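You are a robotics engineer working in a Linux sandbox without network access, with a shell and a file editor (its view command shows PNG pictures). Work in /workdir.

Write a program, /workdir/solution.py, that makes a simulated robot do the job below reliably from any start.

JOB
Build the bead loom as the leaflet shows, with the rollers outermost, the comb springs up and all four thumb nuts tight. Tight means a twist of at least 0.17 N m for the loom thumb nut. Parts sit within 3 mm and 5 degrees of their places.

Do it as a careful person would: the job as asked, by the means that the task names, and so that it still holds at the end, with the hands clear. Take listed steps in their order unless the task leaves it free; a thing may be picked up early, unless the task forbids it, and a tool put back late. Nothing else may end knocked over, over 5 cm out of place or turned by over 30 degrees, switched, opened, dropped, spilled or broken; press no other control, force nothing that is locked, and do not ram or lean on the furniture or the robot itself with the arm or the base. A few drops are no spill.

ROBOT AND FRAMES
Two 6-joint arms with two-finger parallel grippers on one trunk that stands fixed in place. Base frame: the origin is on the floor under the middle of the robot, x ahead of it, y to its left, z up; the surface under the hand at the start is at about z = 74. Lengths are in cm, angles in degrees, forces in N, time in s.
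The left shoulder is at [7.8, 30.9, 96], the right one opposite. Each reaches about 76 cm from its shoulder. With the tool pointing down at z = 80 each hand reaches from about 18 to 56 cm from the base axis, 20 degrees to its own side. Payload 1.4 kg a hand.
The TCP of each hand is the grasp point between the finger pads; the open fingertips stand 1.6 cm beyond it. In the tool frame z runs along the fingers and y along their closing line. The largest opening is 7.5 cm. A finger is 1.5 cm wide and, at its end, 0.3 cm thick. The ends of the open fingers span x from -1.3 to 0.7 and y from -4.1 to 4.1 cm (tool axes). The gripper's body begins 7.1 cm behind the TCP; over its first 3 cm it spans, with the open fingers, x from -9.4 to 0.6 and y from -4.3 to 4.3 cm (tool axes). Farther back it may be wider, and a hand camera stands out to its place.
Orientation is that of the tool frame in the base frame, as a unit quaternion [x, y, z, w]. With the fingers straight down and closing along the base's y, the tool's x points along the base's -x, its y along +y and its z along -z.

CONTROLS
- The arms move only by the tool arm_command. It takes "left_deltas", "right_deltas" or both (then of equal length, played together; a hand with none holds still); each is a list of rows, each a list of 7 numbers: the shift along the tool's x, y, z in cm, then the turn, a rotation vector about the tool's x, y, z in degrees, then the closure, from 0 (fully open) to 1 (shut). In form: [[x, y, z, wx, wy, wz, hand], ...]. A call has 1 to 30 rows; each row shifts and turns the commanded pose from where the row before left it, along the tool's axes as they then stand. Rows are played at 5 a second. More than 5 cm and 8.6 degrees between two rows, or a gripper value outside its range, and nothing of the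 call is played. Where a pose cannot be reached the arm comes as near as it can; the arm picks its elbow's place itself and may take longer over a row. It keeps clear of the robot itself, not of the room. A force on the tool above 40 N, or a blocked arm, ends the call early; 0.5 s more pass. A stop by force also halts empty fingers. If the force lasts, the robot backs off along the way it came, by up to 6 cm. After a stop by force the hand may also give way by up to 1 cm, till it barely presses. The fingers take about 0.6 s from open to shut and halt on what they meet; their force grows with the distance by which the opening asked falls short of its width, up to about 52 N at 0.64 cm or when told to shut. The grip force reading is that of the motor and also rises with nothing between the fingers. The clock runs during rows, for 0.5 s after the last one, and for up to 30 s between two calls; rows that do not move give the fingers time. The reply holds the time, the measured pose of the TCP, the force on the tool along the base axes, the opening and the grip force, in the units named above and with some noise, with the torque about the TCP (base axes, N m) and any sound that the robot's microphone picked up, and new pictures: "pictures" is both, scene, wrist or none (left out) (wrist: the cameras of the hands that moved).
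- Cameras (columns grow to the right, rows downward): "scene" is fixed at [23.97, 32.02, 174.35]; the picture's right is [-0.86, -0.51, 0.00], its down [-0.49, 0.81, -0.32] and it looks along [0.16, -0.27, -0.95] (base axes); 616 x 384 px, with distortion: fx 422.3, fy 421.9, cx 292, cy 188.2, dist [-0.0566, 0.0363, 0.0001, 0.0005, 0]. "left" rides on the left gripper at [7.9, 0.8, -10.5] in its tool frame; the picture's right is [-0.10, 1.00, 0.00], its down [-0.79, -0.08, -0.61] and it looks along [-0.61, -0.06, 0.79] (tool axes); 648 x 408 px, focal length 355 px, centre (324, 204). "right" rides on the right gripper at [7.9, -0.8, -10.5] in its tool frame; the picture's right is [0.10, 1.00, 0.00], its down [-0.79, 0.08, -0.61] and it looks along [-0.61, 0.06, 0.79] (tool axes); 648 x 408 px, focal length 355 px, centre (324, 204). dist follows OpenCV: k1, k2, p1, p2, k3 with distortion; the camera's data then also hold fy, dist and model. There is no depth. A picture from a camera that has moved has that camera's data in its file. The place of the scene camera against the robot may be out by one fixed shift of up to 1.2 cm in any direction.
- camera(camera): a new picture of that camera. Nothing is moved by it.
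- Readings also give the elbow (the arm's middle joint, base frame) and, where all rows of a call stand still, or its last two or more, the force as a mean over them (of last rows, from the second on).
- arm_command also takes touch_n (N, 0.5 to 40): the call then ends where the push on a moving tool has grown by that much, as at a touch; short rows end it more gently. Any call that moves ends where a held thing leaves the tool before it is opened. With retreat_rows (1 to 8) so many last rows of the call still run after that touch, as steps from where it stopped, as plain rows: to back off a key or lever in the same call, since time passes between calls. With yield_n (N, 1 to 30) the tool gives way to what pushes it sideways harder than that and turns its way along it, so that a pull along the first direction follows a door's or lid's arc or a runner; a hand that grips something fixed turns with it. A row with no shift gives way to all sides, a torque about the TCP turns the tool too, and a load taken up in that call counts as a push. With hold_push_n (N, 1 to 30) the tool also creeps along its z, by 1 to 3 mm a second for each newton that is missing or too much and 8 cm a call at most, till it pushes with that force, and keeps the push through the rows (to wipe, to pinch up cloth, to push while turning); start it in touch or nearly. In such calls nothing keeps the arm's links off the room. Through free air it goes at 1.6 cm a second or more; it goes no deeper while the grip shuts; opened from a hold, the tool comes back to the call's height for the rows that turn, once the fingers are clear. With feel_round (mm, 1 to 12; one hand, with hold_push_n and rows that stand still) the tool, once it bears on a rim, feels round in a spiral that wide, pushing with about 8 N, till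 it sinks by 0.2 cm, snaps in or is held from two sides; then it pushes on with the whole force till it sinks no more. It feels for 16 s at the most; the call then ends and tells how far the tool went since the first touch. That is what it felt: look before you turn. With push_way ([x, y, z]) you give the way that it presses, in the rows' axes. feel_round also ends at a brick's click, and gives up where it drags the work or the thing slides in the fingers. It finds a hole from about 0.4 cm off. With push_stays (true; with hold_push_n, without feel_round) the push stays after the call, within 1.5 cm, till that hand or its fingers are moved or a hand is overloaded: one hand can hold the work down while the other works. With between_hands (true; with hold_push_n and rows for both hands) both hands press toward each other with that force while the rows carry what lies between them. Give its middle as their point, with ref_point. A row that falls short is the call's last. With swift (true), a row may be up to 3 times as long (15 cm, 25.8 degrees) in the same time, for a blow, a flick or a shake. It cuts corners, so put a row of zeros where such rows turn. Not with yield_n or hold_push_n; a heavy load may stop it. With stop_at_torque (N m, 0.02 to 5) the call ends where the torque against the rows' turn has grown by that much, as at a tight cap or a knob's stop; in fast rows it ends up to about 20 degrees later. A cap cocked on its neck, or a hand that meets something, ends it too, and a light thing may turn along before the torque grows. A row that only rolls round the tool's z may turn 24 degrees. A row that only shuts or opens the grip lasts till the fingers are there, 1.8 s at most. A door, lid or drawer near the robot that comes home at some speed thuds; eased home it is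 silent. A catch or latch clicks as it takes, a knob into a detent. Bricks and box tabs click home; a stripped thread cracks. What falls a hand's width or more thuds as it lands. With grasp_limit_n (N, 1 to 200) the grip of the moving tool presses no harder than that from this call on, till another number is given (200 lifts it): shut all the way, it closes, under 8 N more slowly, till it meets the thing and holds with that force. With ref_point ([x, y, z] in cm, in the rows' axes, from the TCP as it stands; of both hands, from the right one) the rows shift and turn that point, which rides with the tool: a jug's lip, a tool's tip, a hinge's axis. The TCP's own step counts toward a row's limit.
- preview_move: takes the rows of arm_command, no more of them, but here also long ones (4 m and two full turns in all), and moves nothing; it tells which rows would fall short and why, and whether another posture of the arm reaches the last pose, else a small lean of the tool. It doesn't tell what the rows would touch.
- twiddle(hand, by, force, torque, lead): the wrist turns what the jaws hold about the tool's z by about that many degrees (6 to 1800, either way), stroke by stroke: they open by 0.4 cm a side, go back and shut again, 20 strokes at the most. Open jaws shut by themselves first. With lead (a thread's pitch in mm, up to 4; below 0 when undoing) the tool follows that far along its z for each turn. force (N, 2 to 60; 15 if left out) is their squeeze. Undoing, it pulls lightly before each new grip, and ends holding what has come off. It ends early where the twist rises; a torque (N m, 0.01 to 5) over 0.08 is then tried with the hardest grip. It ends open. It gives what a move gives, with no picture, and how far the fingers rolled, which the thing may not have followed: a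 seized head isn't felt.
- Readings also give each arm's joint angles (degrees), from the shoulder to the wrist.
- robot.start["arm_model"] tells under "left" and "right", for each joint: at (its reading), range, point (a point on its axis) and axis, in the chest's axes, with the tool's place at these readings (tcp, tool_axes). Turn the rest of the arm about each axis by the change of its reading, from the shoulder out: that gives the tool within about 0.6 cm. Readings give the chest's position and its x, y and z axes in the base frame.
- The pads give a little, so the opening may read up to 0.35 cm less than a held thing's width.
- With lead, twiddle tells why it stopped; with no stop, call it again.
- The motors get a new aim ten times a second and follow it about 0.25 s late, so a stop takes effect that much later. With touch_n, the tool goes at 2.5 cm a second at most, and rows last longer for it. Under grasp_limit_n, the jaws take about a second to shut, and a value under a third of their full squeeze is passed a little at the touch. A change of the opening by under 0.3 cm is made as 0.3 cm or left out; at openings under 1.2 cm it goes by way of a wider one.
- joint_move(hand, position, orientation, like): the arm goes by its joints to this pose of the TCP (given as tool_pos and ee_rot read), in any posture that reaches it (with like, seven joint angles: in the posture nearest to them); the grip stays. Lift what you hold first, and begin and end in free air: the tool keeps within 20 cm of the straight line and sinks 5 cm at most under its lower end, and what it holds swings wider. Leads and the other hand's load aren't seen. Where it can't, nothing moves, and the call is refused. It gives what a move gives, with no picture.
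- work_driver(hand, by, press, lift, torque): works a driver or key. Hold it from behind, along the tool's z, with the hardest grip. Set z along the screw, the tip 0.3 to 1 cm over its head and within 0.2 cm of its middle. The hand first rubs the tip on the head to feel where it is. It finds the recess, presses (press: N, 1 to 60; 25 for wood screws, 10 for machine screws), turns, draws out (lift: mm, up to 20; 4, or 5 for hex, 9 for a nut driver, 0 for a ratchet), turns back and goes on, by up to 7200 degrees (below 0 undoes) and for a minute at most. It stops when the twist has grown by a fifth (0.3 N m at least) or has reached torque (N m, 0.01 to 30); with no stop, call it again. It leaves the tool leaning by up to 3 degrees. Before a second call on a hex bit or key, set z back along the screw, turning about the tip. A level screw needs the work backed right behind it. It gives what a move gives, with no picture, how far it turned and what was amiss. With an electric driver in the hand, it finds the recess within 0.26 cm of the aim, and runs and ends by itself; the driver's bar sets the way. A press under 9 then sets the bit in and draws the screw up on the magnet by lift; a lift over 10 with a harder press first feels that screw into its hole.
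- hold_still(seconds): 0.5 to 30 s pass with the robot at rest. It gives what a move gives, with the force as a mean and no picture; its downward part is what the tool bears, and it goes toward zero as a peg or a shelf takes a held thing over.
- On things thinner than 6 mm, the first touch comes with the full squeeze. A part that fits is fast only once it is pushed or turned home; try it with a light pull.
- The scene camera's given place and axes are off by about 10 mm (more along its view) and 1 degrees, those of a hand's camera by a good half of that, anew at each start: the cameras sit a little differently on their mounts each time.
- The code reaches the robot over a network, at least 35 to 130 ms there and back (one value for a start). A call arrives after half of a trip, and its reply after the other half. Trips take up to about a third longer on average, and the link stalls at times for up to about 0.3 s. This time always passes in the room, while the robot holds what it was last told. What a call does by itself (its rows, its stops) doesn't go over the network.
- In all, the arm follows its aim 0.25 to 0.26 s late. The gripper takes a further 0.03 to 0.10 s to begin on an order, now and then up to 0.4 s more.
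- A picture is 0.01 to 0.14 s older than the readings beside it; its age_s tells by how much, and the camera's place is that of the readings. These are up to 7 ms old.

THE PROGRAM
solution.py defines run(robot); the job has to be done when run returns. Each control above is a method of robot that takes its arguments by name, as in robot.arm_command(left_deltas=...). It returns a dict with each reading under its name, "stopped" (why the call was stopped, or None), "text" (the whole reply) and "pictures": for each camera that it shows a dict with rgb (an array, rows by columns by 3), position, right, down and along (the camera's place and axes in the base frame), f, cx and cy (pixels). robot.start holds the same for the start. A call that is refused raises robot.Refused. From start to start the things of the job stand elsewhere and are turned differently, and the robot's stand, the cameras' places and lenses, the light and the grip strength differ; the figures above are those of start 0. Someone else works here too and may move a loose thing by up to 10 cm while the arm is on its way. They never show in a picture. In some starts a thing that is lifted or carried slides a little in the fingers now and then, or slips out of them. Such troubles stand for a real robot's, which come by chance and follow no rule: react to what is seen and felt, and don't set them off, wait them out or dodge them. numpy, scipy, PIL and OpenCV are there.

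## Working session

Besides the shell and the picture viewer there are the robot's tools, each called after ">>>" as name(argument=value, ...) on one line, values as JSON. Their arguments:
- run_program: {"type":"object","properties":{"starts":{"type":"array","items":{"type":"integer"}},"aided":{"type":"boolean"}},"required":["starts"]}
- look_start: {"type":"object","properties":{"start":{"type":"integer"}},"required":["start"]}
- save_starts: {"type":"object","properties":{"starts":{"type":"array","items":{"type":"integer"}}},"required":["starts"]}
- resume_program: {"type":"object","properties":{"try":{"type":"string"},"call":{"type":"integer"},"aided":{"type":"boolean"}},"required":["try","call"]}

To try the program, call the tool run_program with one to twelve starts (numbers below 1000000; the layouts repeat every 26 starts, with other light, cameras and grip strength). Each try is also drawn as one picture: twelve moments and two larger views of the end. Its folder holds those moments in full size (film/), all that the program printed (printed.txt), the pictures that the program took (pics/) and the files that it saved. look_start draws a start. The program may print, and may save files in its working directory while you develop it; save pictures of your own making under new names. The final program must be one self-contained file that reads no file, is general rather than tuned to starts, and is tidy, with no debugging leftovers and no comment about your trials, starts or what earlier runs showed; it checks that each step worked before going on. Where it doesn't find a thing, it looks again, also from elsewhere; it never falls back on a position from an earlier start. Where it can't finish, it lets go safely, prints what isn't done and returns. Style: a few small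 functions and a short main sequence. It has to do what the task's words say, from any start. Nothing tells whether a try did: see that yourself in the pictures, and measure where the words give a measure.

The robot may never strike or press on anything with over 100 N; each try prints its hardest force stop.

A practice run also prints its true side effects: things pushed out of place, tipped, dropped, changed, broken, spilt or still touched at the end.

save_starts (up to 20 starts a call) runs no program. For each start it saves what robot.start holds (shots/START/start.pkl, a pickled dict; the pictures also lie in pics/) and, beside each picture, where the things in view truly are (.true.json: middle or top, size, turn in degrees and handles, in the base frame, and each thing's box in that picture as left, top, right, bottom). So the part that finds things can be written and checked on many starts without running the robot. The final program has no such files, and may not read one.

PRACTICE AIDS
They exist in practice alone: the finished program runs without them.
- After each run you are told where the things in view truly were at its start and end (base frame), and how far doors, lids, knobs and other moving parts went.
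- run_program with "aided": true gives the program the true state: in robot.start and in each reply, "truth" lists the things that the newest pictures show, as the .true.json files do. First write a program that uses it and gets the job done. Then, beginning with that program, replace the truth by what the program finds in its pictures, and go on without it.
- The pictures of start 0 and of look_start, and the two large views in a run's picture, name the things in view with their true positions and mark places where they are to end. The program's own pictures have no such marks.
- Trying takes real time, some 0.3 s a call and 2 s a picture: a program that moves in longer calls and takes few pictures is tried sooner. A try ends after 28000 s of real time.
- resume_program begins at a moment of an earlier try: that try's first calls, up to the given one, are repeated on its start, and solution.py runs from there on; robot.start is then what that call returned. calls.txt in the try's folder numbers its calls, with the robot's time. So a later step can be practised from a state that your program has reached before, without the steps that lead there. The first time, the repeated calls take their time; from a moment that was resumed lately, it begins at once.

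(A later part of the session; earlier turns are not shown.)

```bash
cd /workdir; ls; ls runs; wc -l src/*.py dev/*.py; ls runs/010_start0 | head -50; cat runs/010_start0/log.txt | head -120
```

```text
dev
pics
runs
shots
solution.py
src
start0
view
002_start1
004_start0
005_start0
005_start3
006_start0
006_start3
006_start6
007_start0
008_start0
009_start0
009_start3
009_start6
010_start0
010_start13
010_start19
010_start3
  154 src/a_geometry.py
   94 src/b_parts.py
  196 src/c_vision.py
   83 src/d_hand.py
  255 src/e_arm.py
  144 src/f_plan.py
  230 src/g_bench.py
   38 dev/arm1.py
   14 dev/build.py
   46 dev/cal1.py
   10 dev/cal2.py
   11 dev/cal3.py
   31 dev/cal4.py
   49 dev/cal5.py
   15 dev/fing1.py
   30 dev/fing2.py
   25 dev/geo1.py
   16 dev/geo2.py
   15 dev/grid.py
   50 dev/hooks.py
   26 dev/kin.py
   19 dev/lay.py
   22 dev/lib.py
   30 dev/lib0.py
    7 dev/m1.py
   22 dev/mock.py
    9 dev/mont.py
   18 dev/plot.py
   13 dev/tab.py
   39 dev/vis0.py
 1711 total
calls.txt
film
film.png
log.txt
matches.pkl
pics
printed.txt
solution.py
state0054.pkl
state0070.pkl
v000.pkl
v001.pkl
v002.pkl
v003.pkl
v004.pkl
v005.pkl
v006.pkl
v007.pkl
v008.pkl
v009.pkl
v010.pkl
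v011.pkl
v012.pkl
v013.pkl
v014.pkl
v015.pkl
v016.pkl
v017.pkl
v018.pkl
v019.pkl
v020.pkl
v021.pkl
v022.pkl
v023.pkl
v024.pkl
v025.pkl
v026.pkl
v027.pkl
v028.pkl
v029.pkl
v030.pkl
v031.pkl
[3 5s] TEXT arm_command None ["right joints allow a turn about the tool's z of: [120.0, -120.0]"]
[4 11s] TEXT arm_command None ["left joints allow a turn about the tool's z of: [160.0, -80.0]"]
[5 12s] TEXT arm_command None ["left joints allow a turn about the tool's z of: [160.0, -80.0]"]
[6 13s] TEXT arm_command None ["left joints allow a turn about the tool's z of: [160.0, -80.0]"]
[7 14s] TEXT arm_command None ["left joints allow a turn about the tool's z of: [160.0, -80.0]"]
[8 16s] TEXT arm_command None ["left joints allow a turn about the tool's z of: [160.0, -80.0]"]
[9 17s] TEXT arm_command None ["left joints allow a turn about the tool's z of: [160.0, -80.0]"]
[9 17s]   v2 patch BASE 23756 n265 e0.86 c0.99 [48.3   8.65 72.84 -0.84 -1.25  3.42]
[9 17s]   v2 BASE n265 e0.85 c0.99 at [48.32  8.66 72.82] d [ 0.02  0.01 -0.02] [-0.03 -0.04 -0.03]
[10 20s] TEXT arm_command None ["left joints allow a turn about the tool's z of: [120.0, -120.0]"]
[11 21s] TEXT arm_command None ["left joints allow a turn about the tool's z of: [120.0, -120.0]"]
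[11 21s]   v3 BASE n229 e0.77 c0.99 at [47.5   7.37 74.83] d [-0.8  -1.28  0.83] [0.1  2.19 0.5 ]
[12 25s] TEXT arm_command None ["left joints allow a turn about the tool's z of: [180.0, -60.0]"]
[13 26s] TEXT arm_command None ["left joints allow a turn about the tool's z of: [180.0, -60.0]"]
[13 26s]   v4 BASE n150 e1.00 c1.00 at [48.03  7.04 74.96] d [-0.27 -1.61  0.96] [0.26 1.17 0.29]
[14 31s] TEXT arm_command None ["left joints allow a turn about the tool's z of: [50.0, -190.0]"]
[15 32s] TEXT arm_command None ["left joints allow a turn about the tool's z of: [50.0, -180.0]"]
[15 32s]   v5 BASE n248 e0.99 c1.00 at [47.82  9.31 73.63] d [-0.48  0.66 -0.37] [2.84 1.63 0.26]
[16 36s] TEXT arm_command None ["left joints allow a turn about the tool's z of: [120.0, -110.0]"]
[17 37s] TEXT arm_command None ["left joints allow a turn about the tool's z of: [120.0, -120.0]"]
[17 37s]   v6 BASE n174 e0.89 c1.00 at [47.98  7.27 73.84] d [-0.32 -1.38 -0.16] [-0.48  0.04 -0.17]
[18 40s] TEXT arm_command None ["left joints allow a turn about the tool's z of: [90.0, -150.0]"]
[19 41s] TEXT arm_command None ["left joints allow a turn about the tool's z of: [90.0, -150.0]"]
[19 41s]   v7 BASE n147 e0.98 c0.99 at [48.36  7.84 74.11] d [ 0.06 -0.81  0.11] [-0.21  0.19 -0.19]
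[20 45s] TEXT arm_command None ["left joints allow a turn about the tool's z of: [120.0, -110.0]"]
[21 46s] TEXT arm_command None ["left joints allow a turn about the tool's z of: [120.0, -120.0]"]
[21 46s]   v8 BASE n256 e0.76 c1.00 at [48.38  8.63 73.58] d [ 0.07 -0.03 -0.42] [-0.62  0.53 -0.48]
[22 49s] TEXT arm_command None ["left joints allow a turn about the tool's z of: [170.0, -70.0]"]
[23 50s] TEXT arm_command None ["left joints allow a turn about the tool's z of: [170.0, -70.0]"]
[23 50s]   v9 BASE n240 e0.84 c0.99 at [48.    8.62 74.24] d [-0.3  -0.03  0.24] [0.11 0.56 0.22]
[24 53s] TEXT arm_command None ["left joints allow a turn about the tool's z of: [120.0, -120.0]"]
[25 54s] TEXT arm_command None ["left joints allow a turn about the tool's z of: [120.0, -120.0]"]
[25 54s]   v10 BASE n220 e0.85 c1.00 at [48.34  8.7  74.12] d [0.04 0.05 0.12] [-0.09  0.44 -0.17]
[26 57s] TEXT arm_command None ["left joints allow a turn about the tool's z of: [150.0, -90.0]"]
[27 58s] TEXT arm_command None ["left joints allow a turn about the tool's z of: [150.0, -90.0]"]
[27 58s]   v11 BASE n248 e0.76 c0.99 at [48.3   8.52 74.1 ] d [ 0.   -0.14  0.1 ] [-0.06 -0.01 -0.02]
[28 61s] TEXT arm_command None ["left joints allow a turn about the tool's z of: [200.0, -30.0]"]
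[29 62s] TEXT arm_command None ["left joints allow a turn about the tool's z of: [200.0, -30.0]"]
[29 62s]   v12 BASE n142 e0.91 c1.00 at [48.37  8.57 73.98] d [ 0.07 -0.08 -0.02] [-0.14 -0.1   0.06]
[30 68s] TEXT arm_command None ["left joints allow a turn about the tool's z of: [80.0, -160.0]"]
[31 68s] TEXT arm_command None ["left joints allow a turn about the tool's z of: [80.0, -160.0]"]
[31 68s]   v13 BASE n186 e1.00 c1.00 at [48.26  8.66 73.95] d [-0.04  0.01 -0.05] [ 0.06 -0.26  0.02]
[31 68s] left [ 3.94  0.82 -0.06 -0.55 -0.76 -4.13 -0.54 -1.3   0.29 -0.21 -0.64  0.01  0.02 -0.23 -0.08 -0.16  0.2 ] [  7.92   0.79 -11.12 -28.61 -31.42  91.46]
[32 72s] TEXT arm_command None ["left joints allow a turn about the tool's z of: [120.0, -120.0]"]
[33 78s] TEXT arm_command None ["right joints allow a turn about the tool's z of: [90.0, -150.0]"]
[34 79s] TEXT arm_command None ["right joints allow a turn about the tool's z of: [90.0, -150.0]"]
[35 81s] TEXT arm_command None ["right joints allow a turn about the tool's z of: [90.0, -150.0]"]
[36 81s] TEXT arm_command None ["right joints allow a turn about the tool's z of: [90.0, -150.0]"]
[37 83s] TEXT arm_command None ["right joints allow a turn about the tool's z of: [90.0, -150.0]"]
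[38 84s] TEXT arm_command None ["right joints allow a turn about the tool's z of: [90.0, -150.0]"]
[38 84s]   v16 patch BASE 33320 n269 e0.82 c1.00 [  47.71    5.13   71.84    0.33   -4.71 -177.3 ]
[38 84s]   v16 BASE n272 e0.81 c0.99 at [47.64  6.06 71.81] d [-0.07  0.93 -0.02] [-0.25  0.12 -0.2 ]
[39 87s] TEXT arm_command None ["right joints allow a turn about the tool's z of: [120.0, -120.0]"]
[40 88s] TEXT arm_command None ["right joints allow a turn about the tool's z of: [120.0, -120.0]"]
[40 88s]   v17 BASE n223 e0.94 c0.99 at [47.77  7.78 74.97] d [-0.53 -0.87  0.97] [ 0.16  1.74 -0.1 ]
[41 92s] TEXT arm_command None ["right joints allow a turn about the tool's z of: [50.0, -40.0]"]
[42 92s] TEXT arm_command None ["right joints allow a turn about the tool's z of: [50.0, -40.0]"]
[42 92s]   v18 BASE n178 e0.90 c1.00 at [47.82  8.55 74.03] d [-0.48 -0.1   0.03] [-0.05  0.24  0.36]
[43 98s] TEXT arm_command None ["right joints allow a turn about the tool's z of: [40.0, -50.0]"]
[44 99s] TEXT arm_command None ["right joints allow a turn about the tool's z of: [40.0, -50.0]"]
[44 99s]   v19 BASE n268 e0.95 c1.00 at [48.3  8.8 74.1] d [-0.    0.15  0.1 ] [ 0.11 -0.26 -0.03]
[45 103s] TEXT arm_command None ["right joints allow a turn about the tool's z of: [120.0, -120.0]"]
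[46 104s] TEXT arm_command None ["right joints allow a turn about the tool's z of: [120.0, -120.0]"]
[46 104s]   v20 BASE n158 e0.99 c1.00 at [48.44  9.56 73.76] d [ 0.14  0.91 -0.24] [0.21 0.15 0.09]
[47 107s] TEXT arm_command None ["right joints allow a turn about the tool's z of: [150.0, -80.0]"]
[48 108s] TEXT arm_command None ["right joints allow a turn about the tool's z of: [150.0, -80.0]"]
[48 108s]   v21 BASE n146 e1.00 c1.00 at [48.28  8.64 73.99] d [-0.02 -0.01 -0.01] [ 0.05 -0.18 -0.29]
[49 111s] TEXT arm_command None ["right joints allow a turn about the tool's z of: [120.0, -120.0]"]
[50 112s] TEXT arm_command None ["right joints allow a turn about the tool's z of: [120.0, -120.0]"]
[50 112s]   v22 BASE n251 e0.99 c0.99 at [48.25  8.57 73.93] d [-0.05 -0.08 -0.07] [ 0.02  0.03 -0.05]
[51 115s] TEXT arm_command None ["right joints allow a turn about the tool's z of: [70.0, -160.0]"]
[52 116s] TEXT arm_command None ["right joints allow a turn about the tool's z of: [80.0, -160.0]"]
[52 116s]   v23 BASE n273 e0.86 c0.99 at [48.16  8.55 74.04] d [-0.14 -0.11  0.04] [-0.14  0.26 -0.05]
[53 120s] TEXT arm_command None ["right joints allow a turn about the tool's z of: [120.0, -120.0]"]
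[54 120s] TEXT arm_command None ["right joints allow a turn about the tool's z of: [120.0, -120.0]"]
[54 120s]   v24 BASE n214 e0.88 c1.00 at [48.67  8.64 73.67] d [ 0.37 -0.02 -0.33] [-0.01 -1.18  0.  ]
[54 120s] right [ 3.25 -0.45 -0.1  -2.68  0.3  -2.23  1.97 -1.09 -0.03  0.23 -0.14 -0.03  0.01 -0.17  0.11  0.02  0.1 ] [  8.16  -0.32 -10.07 -30.63 -27.66  80.65]
[54 120s] CHECKPOINT  real 168 cpu 7
[55 124s] TEXT arm_command None ["right joints allow a turn about the tool's z of: [120.0, -120.0]"]
[56 125s] TEXT arm_command None ["right joints allow a turn about the tool's z of: [120.0, -120.0]"]
[56 125s]   v25 patch ROLLER 3166 n136 e0.93 c1.00 [  44.83  -20.97   75.97  123.79    3.56 -126.88]
[56 125s]   v25 patch ROLLER 3049 n136 e0.94 c1.00 [  44.55  -15.59   75.95  122.86    4.15 -127.25]
[56 125s]   v25 patch COMB 1899 n97 e0.67 c0.85 [  41.39  -30.83   74.52    0.9     0.02 -174.39]
[56 125s]   v25 patch COMB 1717 n163 e0.79 c0.46 [  45.29  -25.74   75.06    0.38    1.95 -176.68]
[56 125s]   v25 patch COMB 1717 n163 e0.78 c0.46 [  45.27  -25.74   75.1     0.19    1.91 -176.65]
[56 125s]   v25 patch COMB 488 n74 e0.76 c0.59 [  46.25  -30.55   74.25   -0.09    1.14 -175.79]
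[56 125s]   v25 patch CAP 589 n94 e0.98 c0.98 [ 61.18  24.4   74.56  -1.8   -0.43 -85.78]
[56 125s]   v25 patch CAP 579 n93 e0.96 c0.92 [ 65.87 -17.27  74.33   1.76   0.44 173.12]
[56 125s]   v25 patch CAP 418 n45 e0.98 c0.95 [ 61.53   2.86  74.73  -0.81  -0.54 -71.69]
[56 125s]   v25 patch CAP 377 n37 e1.00 c0.90 [ 64.09 -29.99  74.6    0.11   0.28  52.77]
[56 125s]   v25 patch NUT 429 n56 e0.71 c0.92 [  56.54  -34.59   74.53   -0.44    0.32 -159.6 ]
[56 125s]   v25 patch NUT 310 n56 e0.77 c0.89 [  59.85  -27.65   74.74   -0.12   -0.14 -163.37]
[56 125s]   v25 patch NUT 234 n56 e0.89 c0.87 [  60.78  -10.68   74.59   -0.3    -0.   -116.47]
[56 125s]   v25 patch TRAY 15788 n154 e0.71 c0.70 [  44.58  -22.08   74.63    1.15   -0.03 -176.56]
[57 134s] TEXT arm_command None ["right joints allow a turn about the tool's z of: [120.0, -120.0]"]
[58 134s] TEXT arm_command None ["right joints allow a turn about the tool's z of: [120.0, -120.0]"]
[59 137s] TEXT arm_command None ["right joints allow a turn about the tool's z of: [120.0, -120.0]"]
[60 138s] TEXT arm_command None ["right joints allow a turn about the tool's z of: [120.0, -120.0]"]
[61 142s] TEXT arm_command None ["right joints allow a turn about the tool's z of: [120.0, -120.0]"]
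[62 145s] TEXT arm_command None ["left joints allow a turn about the tool's z of: [130.0, -120.0]"]
[63 146s] TEXT arm_command None ["left joints allow a turn about the tool's z of: [130.0, -120.0]"]
[63 146s]   v28 patch FULL_RACK 2877 n193 e0.21 c0.19 [  48.39   39.29   74.05    0.02    0.02 -155.55]
[64 149s] TEXT arm_command None ["left joints allow a turn about the tool's z of: [120.0, -110.0]"]
[65 150s] TEXT arm_command None ["left joints allow a turn about the tool's z of: [120.0, -110.0]"]
[65 150s]   v29 patch FULL_RACK 4050 n146 e0.89 c0.30 [ 49.35  37.34  73.9    0.02   0.11 -65.57]
[65 150s]   v29 CHEEK n0 e0.00 c0.00 at [41.84 33.92 75.91] d [0. 0. 0.] [-0. -0. -0.]
[65 150s]   v29 CHEEK n0 e0.00 c0.00 at [41.84 33.92 75.91] d [0. 0. 0.] [-0.  0. -0.]
[65 150s]   v29 CHEEK n102 e0.97 c1.00 at [46.85 36.2  75.91] d [-0.    0.    0.01] [ 0.16  0.08 -0.03]
[65 150s]   v29 CHEEK n90 e0.92 c0.98 at [46.85 36.2  75.92] d [0.   0.   0.02] [0.19 0.03 0.07]
[65 150s]   v29 CHEEK n144 e0.85 c0.98 at [51.84 38.47 75.94] d [-0.02  0.    0.04] [ 0.12  0.16 -0.18]
[65 150s]   v29 CHEEK n145 e0.98 c0.99 at [51.84 38.47 75.93] d [-0.02 -0.    0.03] [ 0.1   0.16 -0.24]
[65 150s]   v29 CHEEK n115 e0.98 c1.00 at [56.85 40.75 75.91] d [-0.01  0.    0.01] [ 0.13  0.06 -0.18]
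[65 150s]   v29 CHEEK n115 e0.84 c0.99 at [56.85 40.74 75.92] d [-0.02 -0.    0.02] [ 0.13  0.05 -0.14]
[65 150s]   v29 CHEEK n0 e0.00 c0.00 at [41.84 33.92 75.91] d [0. 0. 0.] [-0. -0. -0.]
[65 150s]   v29 CHEEK n0 e0.00 c0.00 at [41.84 33.92 75.91] d [0. 0. 0.] [-0.  0. -0.]
[65 150s]   v29 CHEEK n102 e0.96 c1.00 at [46.84 36.2  75.92] d [-0.01  0.01  0.01] [0.12 0.08 0.02]
[65 150s]   v29 CHEEK n90 e0.91 c0.98 at [46.84 36.21 75.93] d [-0.01  0.01  0.02] [0.14 0.02 0.12]
[65 150s]   v29 CHEEK n145 e0.98 c0.99 at [51.83 38.47 75.94] d [-0.01  0.    0.01] [0.05 0.1  0.03]
[65 150s]   v29 CHEEK n144 e0.85 c0.98 at [51.83 38.47 75.95] d [-0.01  0.    0.01] [0.07 0.1  0.08]
[65 150s]   v29 CHEEK n115 e0.98 c1.00 at [56.85 40.75 75.91] d [-0.01  0.    0.01] [0.08 0.03 0.01]
```

```bash
cd /workdir; cat src/a_geometry.py src/b_parts.py
```

```text
"""Builds the bead loom with two arms, guided by the cameras on the hands.

Lengths are in cm and angles in degrees. A pose is a 4 x 4 matrix, and most
functions also take stacks of poses.
"""
import itertools
from dataclasses import dataclass, field

import cv2
import numpy as np
from numpy.linalg import inv, norm
from scipy.optimize import least_squares
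from scipy.spatial import ConvexHull
from scipy.spatial.transform import Rotation

# ---------------------------------------------------------------- poses

X, Y, Z = 0, 1, 2
RANDOM = np.random.default_rng(0)


def twist(step):
    """The pose for a shift and a rotation vector, six numbers in all."""
    step = np.asarray(step, float)
    pose = np.zeros(step.shape[:-1] + (4, 4))
    turns = Rotation.from_rotvec(step[..., 3:].reshape(-1, 3), degrees=True)
    pose[..., :3, :3] = turns.as_matrix().reshape(step.shape[:-1] + (3, 3))
    pose[..., :3, 3] = step[..., :3]
    pose[..., 3, 3] = 1
    return pose


def untwist(pose):
    turns = Rotation.from_matrix(pose[..., :3, :3].reshape(-1, 3, 3)).as_rotvec(degrees=True)
    return np.concatenate([pose[..., :3, 3], turns.reshape(pose.shape[:-2] + (3,))], -1)


def shift(x=0.0, y=0.0, z=0.0):
    x, y, z = np.broadcast_arrays(x, y, z)
    pose = np.tile(np.eye(4), x.shape + (1, 1))
    pose[..., :3, 3] = np.stack([x, y, z], -1)
    return pose


def turn(axis, degrees):
    angle = np.radians(degrees)
    pose = np.tile(np.eye(4), np.shape(angle) + (1, 1))
    i, j = (axis + 1) % 3, (axis + 2) % 3
    pose[..., i, i] = pose[..., j, j] = np.cos(angle)
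    pose[..., j, i], pose[..., i, j] = np.sin(angle), -np.sin(angle)
    return pose


def rotate(pose, vectors):
    return vectors @ np.swapaxes(pose[..., :3, :3], -1, -2)


def carry(pose, points):
    return rotate(pose, points) + pose[..., None, :3, 3]


def spot(pose):
    return pose[..., :3, 3]


def about(frame, motion):
    """A motion given in the axes of a frame, as a motion of the world."""
    return frame @ motion @ inv(frame)


def angle_between(a, b):
    return np.degrees(np.arccos(np.clip((a * b).sum(-1), -1, 1)))


def unit(vectors):
    return vectors / (norm(vectors, axis=-1, keepdims=True) + 1e-12)


# ---------------------------------------------------------------- shapes

def box(x, y, z):
    """Corners of a box; each extent is a pair of limits or a half width."""
    return np.array(list(itertools.product(*[e if np.ndim(e) else (-e, e) for e in (x, y, z)])), float)


def circle(radius, z, count=32):
    angle = np.arange(count) * 2 * np.pi / count
    return np.c_[radius * np.cos(angle), radius * np.sin(angle), np.full(count, z)]


def rod(radius, low, high, count=32):
    return np.vstack([circle(radius, low, count), circle(radius, high, count)])


def slab(outline, half):
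    """An outline in x and z, drawn out to both sides along y."""
    return np.array([(x, y, z) for x, z in outline for y in (-half, half)], float)


def edge_samples(start, end, normal_a, normal_b, step):
    """Rows of point, direction and the normals of the two faces along an edge."""
    count = max(1, round(norm(end - start) / step))
    points = start + (np.arange(count)[:, None] + 0.5) / count * (end - start)
    return np.c_[points, np.tile(np.r_[unit(end - start), normal_a, normal_b], (count, 1))]


class Shape:
    """A rigid body of convex pieces. Trim has another colour; rims are outlines of holes that face up."""

    def __init__(self, pieces, trim=(), rims=(), step=0.25):
        self.pieces = [*pieces, *trim]
        hulls = [ConvexHull(piece) for piece in self.pieces]
        planes = [np.unique(hull.equations.round(5) + 0.0, axis=0) for hull in hulls]
        self.planes = np.vstack(planes)
        self.firsts = np.cumsum([0] + [len(p) for p in planes[:-1]])
        self.corners = np.vstack(self.pieces)
        self.centre = (self.corners.min(0) + self.corners.max(0)) / 2
        self.radius = norm(self.corners - self.centre, axis=1).max()
        edges = [self._open_edges(i, hull, step) for i, hull in enumerate(hulls)]
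        self.coloured = np.repeat(np.arange(len(edges)) < len(pieces), [len(e) for e in edges])
        up = np.array([0.0, 0.0, 1.0])
        edges += [edge_samples(a, b, up, up, step) for rim in rims for a, b in zip(rim, np.roll(rim, -1, 0))]
        self.edges = np.vstack(edges)
        self.on_rim = np.arange(len(self.edges)) >= len(self.coloured)
        self.coloured = np.r_[self.coloured, np.zeros(self.on_rim.sum(), bool)]
        low, high = np.vstack(pieces).min(0), np.vstack(pieces).max(0)
        cloud = RANDOM.uniform(low, high, (600, 3))
        self.core = cloud[self.distances(cloud)[:, :len(pieces)].min(1) < -0.05][:120]

    def _open_edges(self, index, hull, step):
        rows = []
        for a, neighbours in enumerate(hull.neighbors):
            for b in neighbours[neighbours > a]:
                if hull.equations[a, :3] @ hull.equations[b, :3] < 0.9999:
                    ends = hull.points[np.intersect1d(hull.simplices[a], hull.simplices[b])]
                    rows.append(edge_samples(*ends, hull.equations[a, :3], hull.equations[b, :3], step))
        rows = np.vstack(rows)
        others = np.delete(self.distances(rows[:, :3]), index, 1)
        return rows[(others > 0.005).all(1)]

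    def distances(self, points):
        """Signed distance, never overstated, from each point to each piece."""
        return np.maximum.reduceat(points @ self.planes[:, :3].T + self.planes[:, 3], self.firsts, -1)

    def hides(self, points, eye, margin):
        """Which points lie behind the body, grown by the margin, as seen from the eye."""
        here = points @ self.planes[:, :3].T + self.planes[:, 3] - margin
        slope = self.planes[:, :3] @ eye + self.planes[:, 3] - margin - here
        cross = -here / np.where(abs(slope) < 1e-9, 1e-9, slope)
        enters = np.maximum.reduceat(np.where(slope <= -1e-9, cross, 0), self.firsts, 1)
        leaves = np.minimum.reduceat(np.where(slope > -1e-9, cross, 1), self.firsts, 1)
        return (np.maximum(enters, 0) < np.minimum(leaves, 1)).any(1)


# ---------------------------------------------------------------- the kit

TABLE = 74.0
BASE_TOP = 2.2
CHEEK_TOP = 4.95
MORTISES = [(x, y) for x in (4.5, -4.5) for y in (-12.5, 12.5)]

BASE = Shape([box(6.4, 17, (0, BASE_TOP))], step=0.5, rims=[
    np.array([(x + a * 0.705, y + b * 2.01, BASE_TOP) for a, b in ((1, 1), (-1, 1), (-1, -1), (1, -1))])
    for x, y in MORTISES])
CHEEK = Shape([
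    box(2.0, 0.7, (-1.4, 0)), box(3.4, 0.7, (0, 2.35)), box((-3.4, 1.35), 0.7, (2.35, 3.95)),
    slab([(-3.4, 3.95), (-2.65, 3.95), (-2.65, 4.8), (-2.8, CHEEK_TOP), (-3.4, CHEEK_TOP)], 0.7),
    slab([(-1.35, 3.95), (1.35, 3.95), (1.35, 4.8), (1.2, CHEEK_TOP), (-1.2, CHEEK_TOP), (-1.35, 4.8)], 0.7),
    slab([(3.4, 2.35), (2.65, 2.35), (2.65, 4.8), (2.8, CHEEK_TOP), (3.4, CHEEK_TOP)], 0.7),
], trim=[np.vstack([rod(0.3, CHEEK_TOP, 6.3, 16), circle(0.15, 6.5, 16)])])
ROLLER = Shape([rod(1.2, -3.65, 3.65), rod(0.6, -5.3, 5.3)])
COMB = Shape([box(5.2, 0.6, (0, 1.0)), box(3.6, 0.6, (-0.6, 0))], trim=[carry(shift(z=1.3) @ turn(Y, 90), rod(0.4, -3, 3, 16))])
CAP = Shape([box(3.4, 1.15, (0, 0.8)), box(1.1, (0.8, 1.15), (-0.6, 0)), box(1.1, (-1.15, -0.8), (-0.6, 0))],
            rims=[circle(0.36, 0.8, 12)])
NUT = Shape([rod(1.2, -0.7, 0.7)], rims=[circle(0.32, 0.7, 12)])
RACK = Shape([box(4.2, 11.0, (0, 1.85))], step=0.5)
TRAY = Shape([box(5.2, 10.0, (0, 0.4)), box((3.8, 5.2), 10.0, (0.4, 1.9)), box((-5.2, -3.8), 10.0, (0.4, 1.9))], step=0.5)


RACK_SLOTS = shift(0, np.array([-8.25, -2.75, 2.75, 8.25]), 2.0)
FULL_RACK = Shape(RACK.pieces, trim=[carry(slot, box(3.4, 0.7, (-0.15, CHEEK_TOP))) for slot in RACK_SLOTS], step=0.5)
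ROOM = Shape([slab([(21.3, 0), (40, 0), (40, 28), (30, 28)], 21.5)] + [
    carry(turn(Z, side * 45), box((43.6, 60), 60, (0, 80))) for side in (-1, 1)], step=20)


@dataclass
class Grip:
    """Where the pads take a part (y of the frame is their closing line), and how far the tips may reach past."""
    frame: np.ndarray
    width: float
    reaches: tuple
    cost: float = 0.0


@dataclass(eq=False)
class Kind:
    """A sort of part. `alike` are the turns that leave it as it is, `rests` the ways it lies on a top."""
    name: str
    shape: Shape
    colour: str
    alike: np.ndarray
    rests: list
    grips: list
    seats: list

    def __post_init__(self):
        self.rests = [shift(z=-carry(rest, self.shape.corners)[:, Z].min()) @ rest for rest in self.rests]
        options = [(grip.frame @ turn(Y, angle) @ shift(z=reach - 1.6), grip.width, grip.cost + 0.25 * rank)
                   for grip in self.grips for rank, reach in enumerate(grip.reaches) for angle in np.arange(0, 360, 7.5)]
        self.holds, self.widths, self.costs = map(np.array, zip(*options))


def on_cheek(x, y):
    """The pose on the base of the cheek in that mortise, its deep slot outermost."""
    return shift(x, y, BASE_TOP) @ turn(Z, np.sign(y) * 90)


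LEVEL, HALF_TURN, ACROSS = np.eye(4), turn(Z, [0, 180]), turn(Z, 90)
ON_SIDE, ON_BACK = turn(X, 90), turn(X, 180)
ALL_ROUND = np.concatenate([turn(Z, np.arange(0, 360, 10)) @ flip for flip in (LEVEL, ON_BACK)])
CHEEKS = Kind("cheek", CHEEK, "wood", LEVEL[None], [LEVEL, ON_SIDE, turn(X, -90)],
              [Grip(shift(z=3.6) @ way, 1.4, (1.2,)) for way in HALF_TURN]
              + [Grip(shift(z=3.4) @ ACROSS @ way, 6.8, (0.9, 0.4), 0.5) for way in HALF_TURN],
              [on_cheek(x, y) for x, y in MORTISES])
ROLLERS = Kind("roller", ROLLER, "blue", ALL_ROUND, [turn(Y, 90)], [Grip(LEVEL, 2.4, (0.7, 0.45))],
               [shift(0, y, BASE_TOP + 2.95) @ turn(Y, 90) for y in (-14.5, 14.5)])
COMBS = Kind("comb bar", COMB, "red", HALF_TURN, [LEVEL, ON_SIDE], [Grip(shift(z=0.4), 1.2, (0.55, 0.3))],
             [shift(0, y, BASE_TOP + 3.95) for y in (-10.5, 10.5)])
CAPS = Kind("cap", CAP, "black", HALF_TURN, [LEVEL, ON_BACK, ON_SIDE],
            [Grip(shift(z=0.3), 2.3, (0.55, 0.3)), Grip(shift(z=0.45) @ ACROSS, 6.8, (0.3, 0.0, -0.2), 1.5)],
            [on_cheek(x, y) @ shift(z=CHEEK_TOP) for x, y in MORTISES])
NUTS = Kind("thumb nut", NUT, "yellow", ALL_ROUND, [LEVEL, ON_SIDE], [Grip(LEVEL, 2.4, (0.4, 0.2, 0.0))],
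            [shift(x, y, BASE_TOP + CHEEK_TOP + 1.5) for x, y in MORTISES])
KINDS = [CHEEKS, ROLLERS, COMBS, CAPS, NUTS]


@dataclass(eq=False)
class Part:
    kind: Kind
    pose: np.ndarray
    seat: int = None
    held: np.ndarray = None     # its pose in the tool's frame while a hand has it

    @property
    def body(self):
        return self.kind.shape, self.pose
```

```bash
cd /workdir; cat src/c_vision.py src/d_hand.py
```

```text
# ---------------------------------------------------------------- vision

def colour_masks(rgb, mat):
    """Where each colour shows, judged against the colour of the green mat, and that colour."""
    light = np.log(cv2.GaussianBlur(rgb, (0, 0), 0.9) + 4)
    red, blue = light[..., 0] - light[..., 1], light[..., 2] - light[..., 1]
    green = (red < -0.07) & (blue < -0.08) & (rgb[..., 1] > 40)
    if green.mean() > 0.02:
        mat = np.median(light[green], 0)
    red, blue = red - mat[0] + mat[1], blue - mat[2] + mat[1]
    level = (light - mat).max(2)
    warmth = blue + 1.35 * red
    return mat, {
        "blue": blue - red > 0.55,
        "red": red + 0.5 * blue > 0.75,
        "yellow": blue < -0.56,
        "wood": (red > 0.44) & (warmth < 0.55) & (blue > -0.56),
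        "brown": (red > 0.37) & (red < 0.75) & (warmth > 0.55) & (level < 0.3),
        "grey": (abs(red - 0.19) < 0.11) & (abs(blue - 0.2) < 0.13) & (level < 0.4),
        "black": (abs(red - 0.19) < 0.11) & (abs(blue - 0.2) < 0.13) & (level < -0.2),
    }


def sample(image, pixels):
    flat = pixels.reshape(len(pixels), -1, 2).astype(np.float32)
    values = cv2.remap(image, flat[..., 0], flat[..., 1], cv2.INTER_LINEAR, borderMode=cv2.BORDER_REPLICATE)
    return values.reshape(pixels.shape[:-1] + image.shape[2:])


@dataclass
class Match:
    """A body fitted to a picture: how much of it shows, and how well its edges and colour agree."""
    pose: np.ndarray
    seen: int = 0
    edges: float = 0.0
    colour: float = 0.0
    information: np.ndarray = None

    @property
    def score(self):
        return self.edges * self.colour * self.seen / (self.seen + 8)

    @property
    def good(self):
        return self.seen >= 12 and self.edges > 0.55 and self.colour > 0.6


class View:
    """A picture from a hand's camera, whose pose is `eye`; `hand` lists the bodies of that hand."""

    def __init__(self, picture, eye, hand, mat):
        rgb = picture["rgb"].astype(np.float32)
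        self.eye, self.hand = eye, hand
        self.focal, self.middle = picture["f"], np.array([picture["cx"], picture["cy"]]) - 0.5
        self.size = np.array(rgb.shape[1::-1])
        self.image = np.sqrt(cv2.GaussianBlur(rgb, (0, 0), 0.7) + 4) * 20
        self.mat, self.masks = colour_masks(rgb, mat)
        self.masks["black"] &= ~self.cover(hand, 3)
        self._blurred = {}

    def project(self, points):
        local = (points - spot(self.eye)) @ self.eye[:3, :3]
        return local[..., :2] / np.maximum(local[..., 2:], 0.3) * self.focal + self.middle

    def on_plane(self, pixels, height):
        rays = rotate(self.eye, np.c_[(pixels - self.middle) / self.focal, np.ones(len(pixels))])
        return spot(self.eye) + rays * (height - self.eye[Z, 3]) / np.minimum(rays[:, 2:], -1e-3)

    def cover(self, bodies, margin=0):
        """The pixels that the bodies take up."""
        mask = np.zeros(self.size[::-1], np.uint8)
        for shape, pose in bodies:
            for piece in shape.pieces:
                outline = cv2.convexHull((self.project(carry(pose, piece)) * 8).astype(np.int32))
                cv2.fillConvexPoly(mask, outline, 1, shift=3)
        return cv2.dilate(mask, np.ones((2 * margin + 1,) * 2)) > 0

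    def shows(self, points, bodies):
        """Which points lie in the picture and behind none of the bodies."""
        pixels = self.project(points)
        shown = ((pixels > 3) & (pixels < self.size - 4)).all(1) & ((points - spot(self.eye)) @ self.eye[:3, Z] > 3)
        for shape, pose in [*self.hand, *bodies]:
            back = inv(pose)
            shown[shown] = ~shape.hides(carry(back, points[shown]), spot(back @ self.eye), 0.12)
        return shown

    def visible_edges(self, shape, pose, bodies):
        """Indices of the edge samples that show, and which of them lie on the outline."""
        eye = spot(inv(pose) @ self.eye)
        points, normals = shape.edges[:, :3], shape.edges[:, 6:].reshape(-1, 2, 3)
        facing = (normals * unit(eye - points)[:, None]).sum(2)
        outline = facing[:, 0] * facing[:, 1] < 0
        crease = ((normals[:, 0] * normals[:, 1]).sum(1) < 0.5) | shape.on_rim
        index = np.flatnonzero(outline | (crease & (facing.min(1) > 0.12)))
        index = index[~shape.hides(points[index], eye, -0.02)]
        index = index[self.shows(carry(pose, points[index]), bodies)]
        return index, outline[index]

    def edge_pixels(self, edges, pose):
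        """Pixels of edge samples and the normals there, pointing out of the body."""
        pixels = self.project(carry(pose, edges[:, :3]))
        along = unit(self.project(carry(pose, edges[:, :3] + 0.01 * edges[:, 3:6])) - pixels)
        outward = self.project(carry(pose, edges[:, :3] + 0.01 * (edges[:, 6:9] + edges[:, 9:]))) - pixels
        normals = along[:, ::-1] * [1, -1]
        return pixels, normals * np.where((normals * outward).sum(1, keepdims=True) < 0, -1, 1)

    def nearest_edges(self, pixels, normals, reach):
        """Offset along each normal to the most marked edge near by, and its contrast."""
        offsets = np.arange(-reach - 1, reach + 1.1, 0.5)
        line = pixels[:, None] + offsets[:, None] * normals[:, None]
        profile = sum(sample(self.image, line + k * normals[:, None, ::-1] * [1, -1]) for k in (-1.2, 0, 1.2)) / 3
        slope, offsets = norm(profile[:, 2:] - profile[:, :-2], axis=2), offsets[1:-1]
        peaks = np.where((slope[:, 1:-1] >= slope[:, :-2]) & (slope[:, 1:-1] > slope[:, 2:]), slope[:, 1:-1], 0)
        best = (peaks ** 0.5 * np.exp(-0.5 * (offsets[1:-1] / reach) ** 2)).argmax(1) + 1
        before, peak, after = (slope[np.arange(len(best)), best + k] for k in (-1, 0, 1))
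        fine = np.clip(0.25 * (before - after) / np.minimum(before - 2 * peak + after, -1e-6), -0.5, 0.5)
        return offsets[best] + fine, np.where(peaks.max(1) > 0, peak, 0)

    def blurred(self, colour, blur):
        if (colour, blur) not in self._blurred:
            self._blurred[colour, blur] = cv2.GaussianBlur(self.masks[colour].astype(np.float32), (0, 0), blur)
        return self._blurred[colour, blur]

    def colour_share(self, shape, colour, pose, bodies):
        points = carry(pose, shape.core)
        points = points[self.shows(points, bodies)]
        return sample(self.blurred(colour, 0.5), self.project(points)).mean() if len(points) else 0.0

    def search(self, shape, colour, guess, frame, spread, bodies):
        """The steps from the guess, in the frame's axes, that lay the outline best on the coloured patch."""
        step, width = np.zeros(6), np.array(spread, float)
        scale = self.focal / norm(spot(guess) - spot(self.eye))
        for count in (2500, 800, 400):
            pose = about(frame, twist(step)) @ guess
            index, outline = self.visible_edges(shape, pose, bodies)
            edges = shape.edges[index[outline & shape.coloured[index]]]
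            if len(edges) < 8:
                break
            edges = edges[::1 + len(edges) // 120]
            normals = self.edge_pixels(edges, pose)[1]
            blur = np.clip(np.round(0.3 * scale * max(width[:3].max(), 0.01 * shape.radius * width[3:].max())), 1, 12)
            steps = step + RANDOM.normal(size=(count, 6)) * width
            pixels = self.project(carry(about(frame, twist(steps)) @ guess, edges[:, :3]))
            mask = self.blurred(colour, blur)
            score = (sample(mask, pixels - blur * normals) - sample(mask, pixels + blur * normals)).mean(1)
            score -= 0.004 * ((steps / (np.array(spread) + 1e-6)) ** 2).sum(1)
            step, width = steps[score.argmax()], width * 0.35
        return step

    def refine(self, shape, colour, guess, frame, spread, bodies, step, reaches=(4, 3, 2, 2)):
        """Fits the body's edges to those of the picture, starting a step away from the guess."""
        prior = np.diag(1 / (np.array(spread) + 1e-4) ** 2)
        nudges = np.vstack([np.zeros(6), np.eye(6) * 1e-3])
        for reach in reaches:
            pose = about(frame, twist(step)) @ guess
            index, outline = self.visible_edges(shape, pose, bodies)
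            if len(index) < 8:
                return Match(guess)
            edges = shape.edges[index]
            pixels, normals = self.edge_pixels(edges, pose)
            offsets, contrast = self.nearest_edges(pixels, normals, reach)
            moved = self.project(carry(about(frame, twist(step + nudges)) @ guess, edges[:, :3]))
            slopes = ((moved[1:] - moved[0]) * normals).sum(2).T / 1e-3
            trust = np.clip((contrast - 4) / 12, 0, 1) * np.where(outline | shape.on_rim[index], 1, 0.4)
            change = np.zeros(6)
            for _ in range(6):
                misses = offsets - slopes @ change
                weights = trust / (1 + (misses / (reach / 4)) ** 2)
                information = slopes.T @ (weights[:, None] * slopes)
                change = np.linalg.solve(information + prior, slopes.T @ (weights * offsets) - prior @ step)
            step = step + change
        pose = about(frame, twist(step)) @ guess
        sure = outline | shape.on_rim[index]
        agree = ((abs(misses) < 1) & (contrast > 6))[sure].sum() / max(sure.sum(), 1)
        share = self.colour_share(shape, colour, pose, bodies) if colour else 1.0
        return Match(pose, sure.sum(), agree, share, information)

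    def locate(self, shape, colour, guess, spread, bodies=(), axes=None):
        """Finds a body near a guess. The spread is the doubt in shift and turn, along the axes of a pose or the world's."""
        frame = np.eye(4) if axes is None else axes.copy()
        frame[:3, 3] = carry(guess, shape.centre)[0]
        bodies = [(other, pose) for other, pose in bodies if self.may_hide(other, pose, frame, shape.radius)]
        best = self.refine(shape, colour, guess, frame, spread, bodies, np.zeros(6))
        for _ in range(3):
            if best.edges > 0.9 and best.colour > 0.8:
                break
            step = self.search(shape, colour, guess, frame, spread, bodies)
            match = self.refine(shape, colour, guess, frame, spread, bodies, step)
            best = match if match.score > best.score + 0.01 else best
        return best

    def may_hide(self, shape, pose, target, radius):
        ray, away = spot(target) - spot(self.eye), carry(pose, shape.centre)[0] - spot(self.eye)
        return norm(away - ray * np.clip(away @ ray / (ray @ ray), 0, 1)) < shape.radius + radius + 2


# ---------------------------------------------------------------- the hand

OPEN = 7.5


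def finger(side):
    """A finger whose pad lies at y = 0 and whose back is towards that side."""
    tip = [(0.65, 0, 1.6), (0.65, 0.3, 1.6), (-0.81, 0, 1.6), (-0.81, 0.3, 1.6)]
    knee = [(0.62, 0.05, -1.0), (0.62, 0.72, -1.0), (-2.93, 0.1, -1.0), (-2.93, 0.6, -1.0)]
    root = [(0.6, 0.15, -4.6), (0.6, 2.21, -4.6), (-5.87, 0.23, -4.6), (-5.87, 2.0, -4.6)]
    pieces = [np.array(tip + knee), np.array(knee + root), box((-9, 0.7), (0.1, 2.45), (-7.1, -4.6))]
    return Shape([piece * [1, side, 1] for piece in pieces], step=0.45)


FINGERS = {side: finger(side) for side in (-1, 1)}
PALM = Shape([box((-9.4, 0.8), 4.8, (-10.1, -6.4))], step=1.5)
WRIST_POINTS = np.vstack([box((6.6, 10.2), 2.4, (-13, -9)), box(8.4, 0.1, (-11, -10))[4:],
                          rod(4.5, -26, -11, 8) - [4.4, 0, 0]])


def hand_bodies(tool, gap):
    return [(PALM, tool)] + [(shape, tool @ shift(y=side * gap / 2)) for side, shape in FINGERS.items()]


def hand_points(gap):
    """Points all over the hand and its camera, in the tool's frame."""
    clouds = [carry(pose, np.vstack([shape.corners, shape.edges[shape.edges[:, Z] > -1.5, :3], shape.edges[::4, :3]]))
              for shape, pose in hand_bodies(np.eye(4), gap)]
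    return np.vstack(clouds + [WRIST_POINTS])


def finger_outline(gap, camera_y):
    """The fingers' edges that stand out against the table in the hand's own camera."""
    lines = []
    for side in (-1, 1):
        edges = [((0.63, 0.31, 1.45), (0.63, 0.72, -0.85)), ((0.63, 0.72, -1.0), (0.64, 2.21, -4.6)),
                 ((0.63, 0.05, 1.6), (0.63, 0.26, 1.6))]
        if gap / 2 - side * camera_y > 0.6:
            edges += [((-0.83, 0.01, 1.59), (-5.67, 0.23, -4.46)), ((0.63, 0.01, 1.6), (-0.83, 0.01, 1.59))]
        for ends in edges:
            start, end = (np.array(ends) + [0, gap / 2, 0]) * [1, side, 1]
            lines.append(edge_samples(start, end, np.zeros(3), np.zeros(3), 0.25))
    return np.vstack(lines)


def fit_camera_mount(views, gaps, mount):
    """The camera's pose in the tool's frame, from pictures of the fingers at several gaps."""
    outlines = [finger_outline(gap, mount[Y, 3]) for gap in gaps]

    def pixels(steps, view, outline):
        return view.project(carry(view.eye @ inv(twist(steps) @ mount), outline[:, :3]))

    def nearness(view):
        contrast = norm(np.dstack(np.gradient(cv2.GaussianBlur(view.image, (0, 0), 1), axis=(0, 1))), axis=2)
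        grey = cv2.dilate(view.masks["grey"].astype(np.uint8), np.ones((7, 7)))
        return cv2.distanceTransform(((contrast < 4) | (grey == 0)).astype(np.uint8), cv2.DIST_L2, 3)

    spread = np.array([0.6, 0.6, 0.6, 0.7, 0.7, 0.7])
    maps, best = [nearness(view) for view in views], None
    for _ in range(4):
        step = np.zeros(6)
        for width, limit in ((1, 20), (0.4, 8), (0.15, 4)):
            steps = step + RANDOM.normal(size=(2500, 6)) * spread * width
            cost = sum(np.minimum(sample(near, pixels(steps, view, outline)), limit).mean(1)
                       for near, view, outline in zip(maps, views, outlines))
            step = steps[cost.argmin()]
        for reach in (6, 4, 3, 2, 2):
            found = []
            for view, outline in zip(views, outlines):
                places, normals = view.edge_pixels(outline, view.eye @ inv(twist(step) @ mount))
                offsets, contrast = view.nearest_edges(places, normals, reach)
                found.append((view, outline[contrast > 8], (places + offsets[:, None] * normals)[contrast > 8], normals[contrast > 8]))
            fit = least_squares(lambda s: np.concatenate([((pixels(s, v, o) - p) * n).sum(1) for v, o, p, n in found] + [0.2 * s / spread]),
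                                step, loss="cauchy", f_scale=reach / 5)
            step = fit.x
        share = (abs(fit.fun[:-6]) < 0.7).sum() / sum(map(len, outlines))
        if best is None or share > best[0]:
            best = share, twist(step) @ mount
        if share > 0.8:
            break
    return best
```

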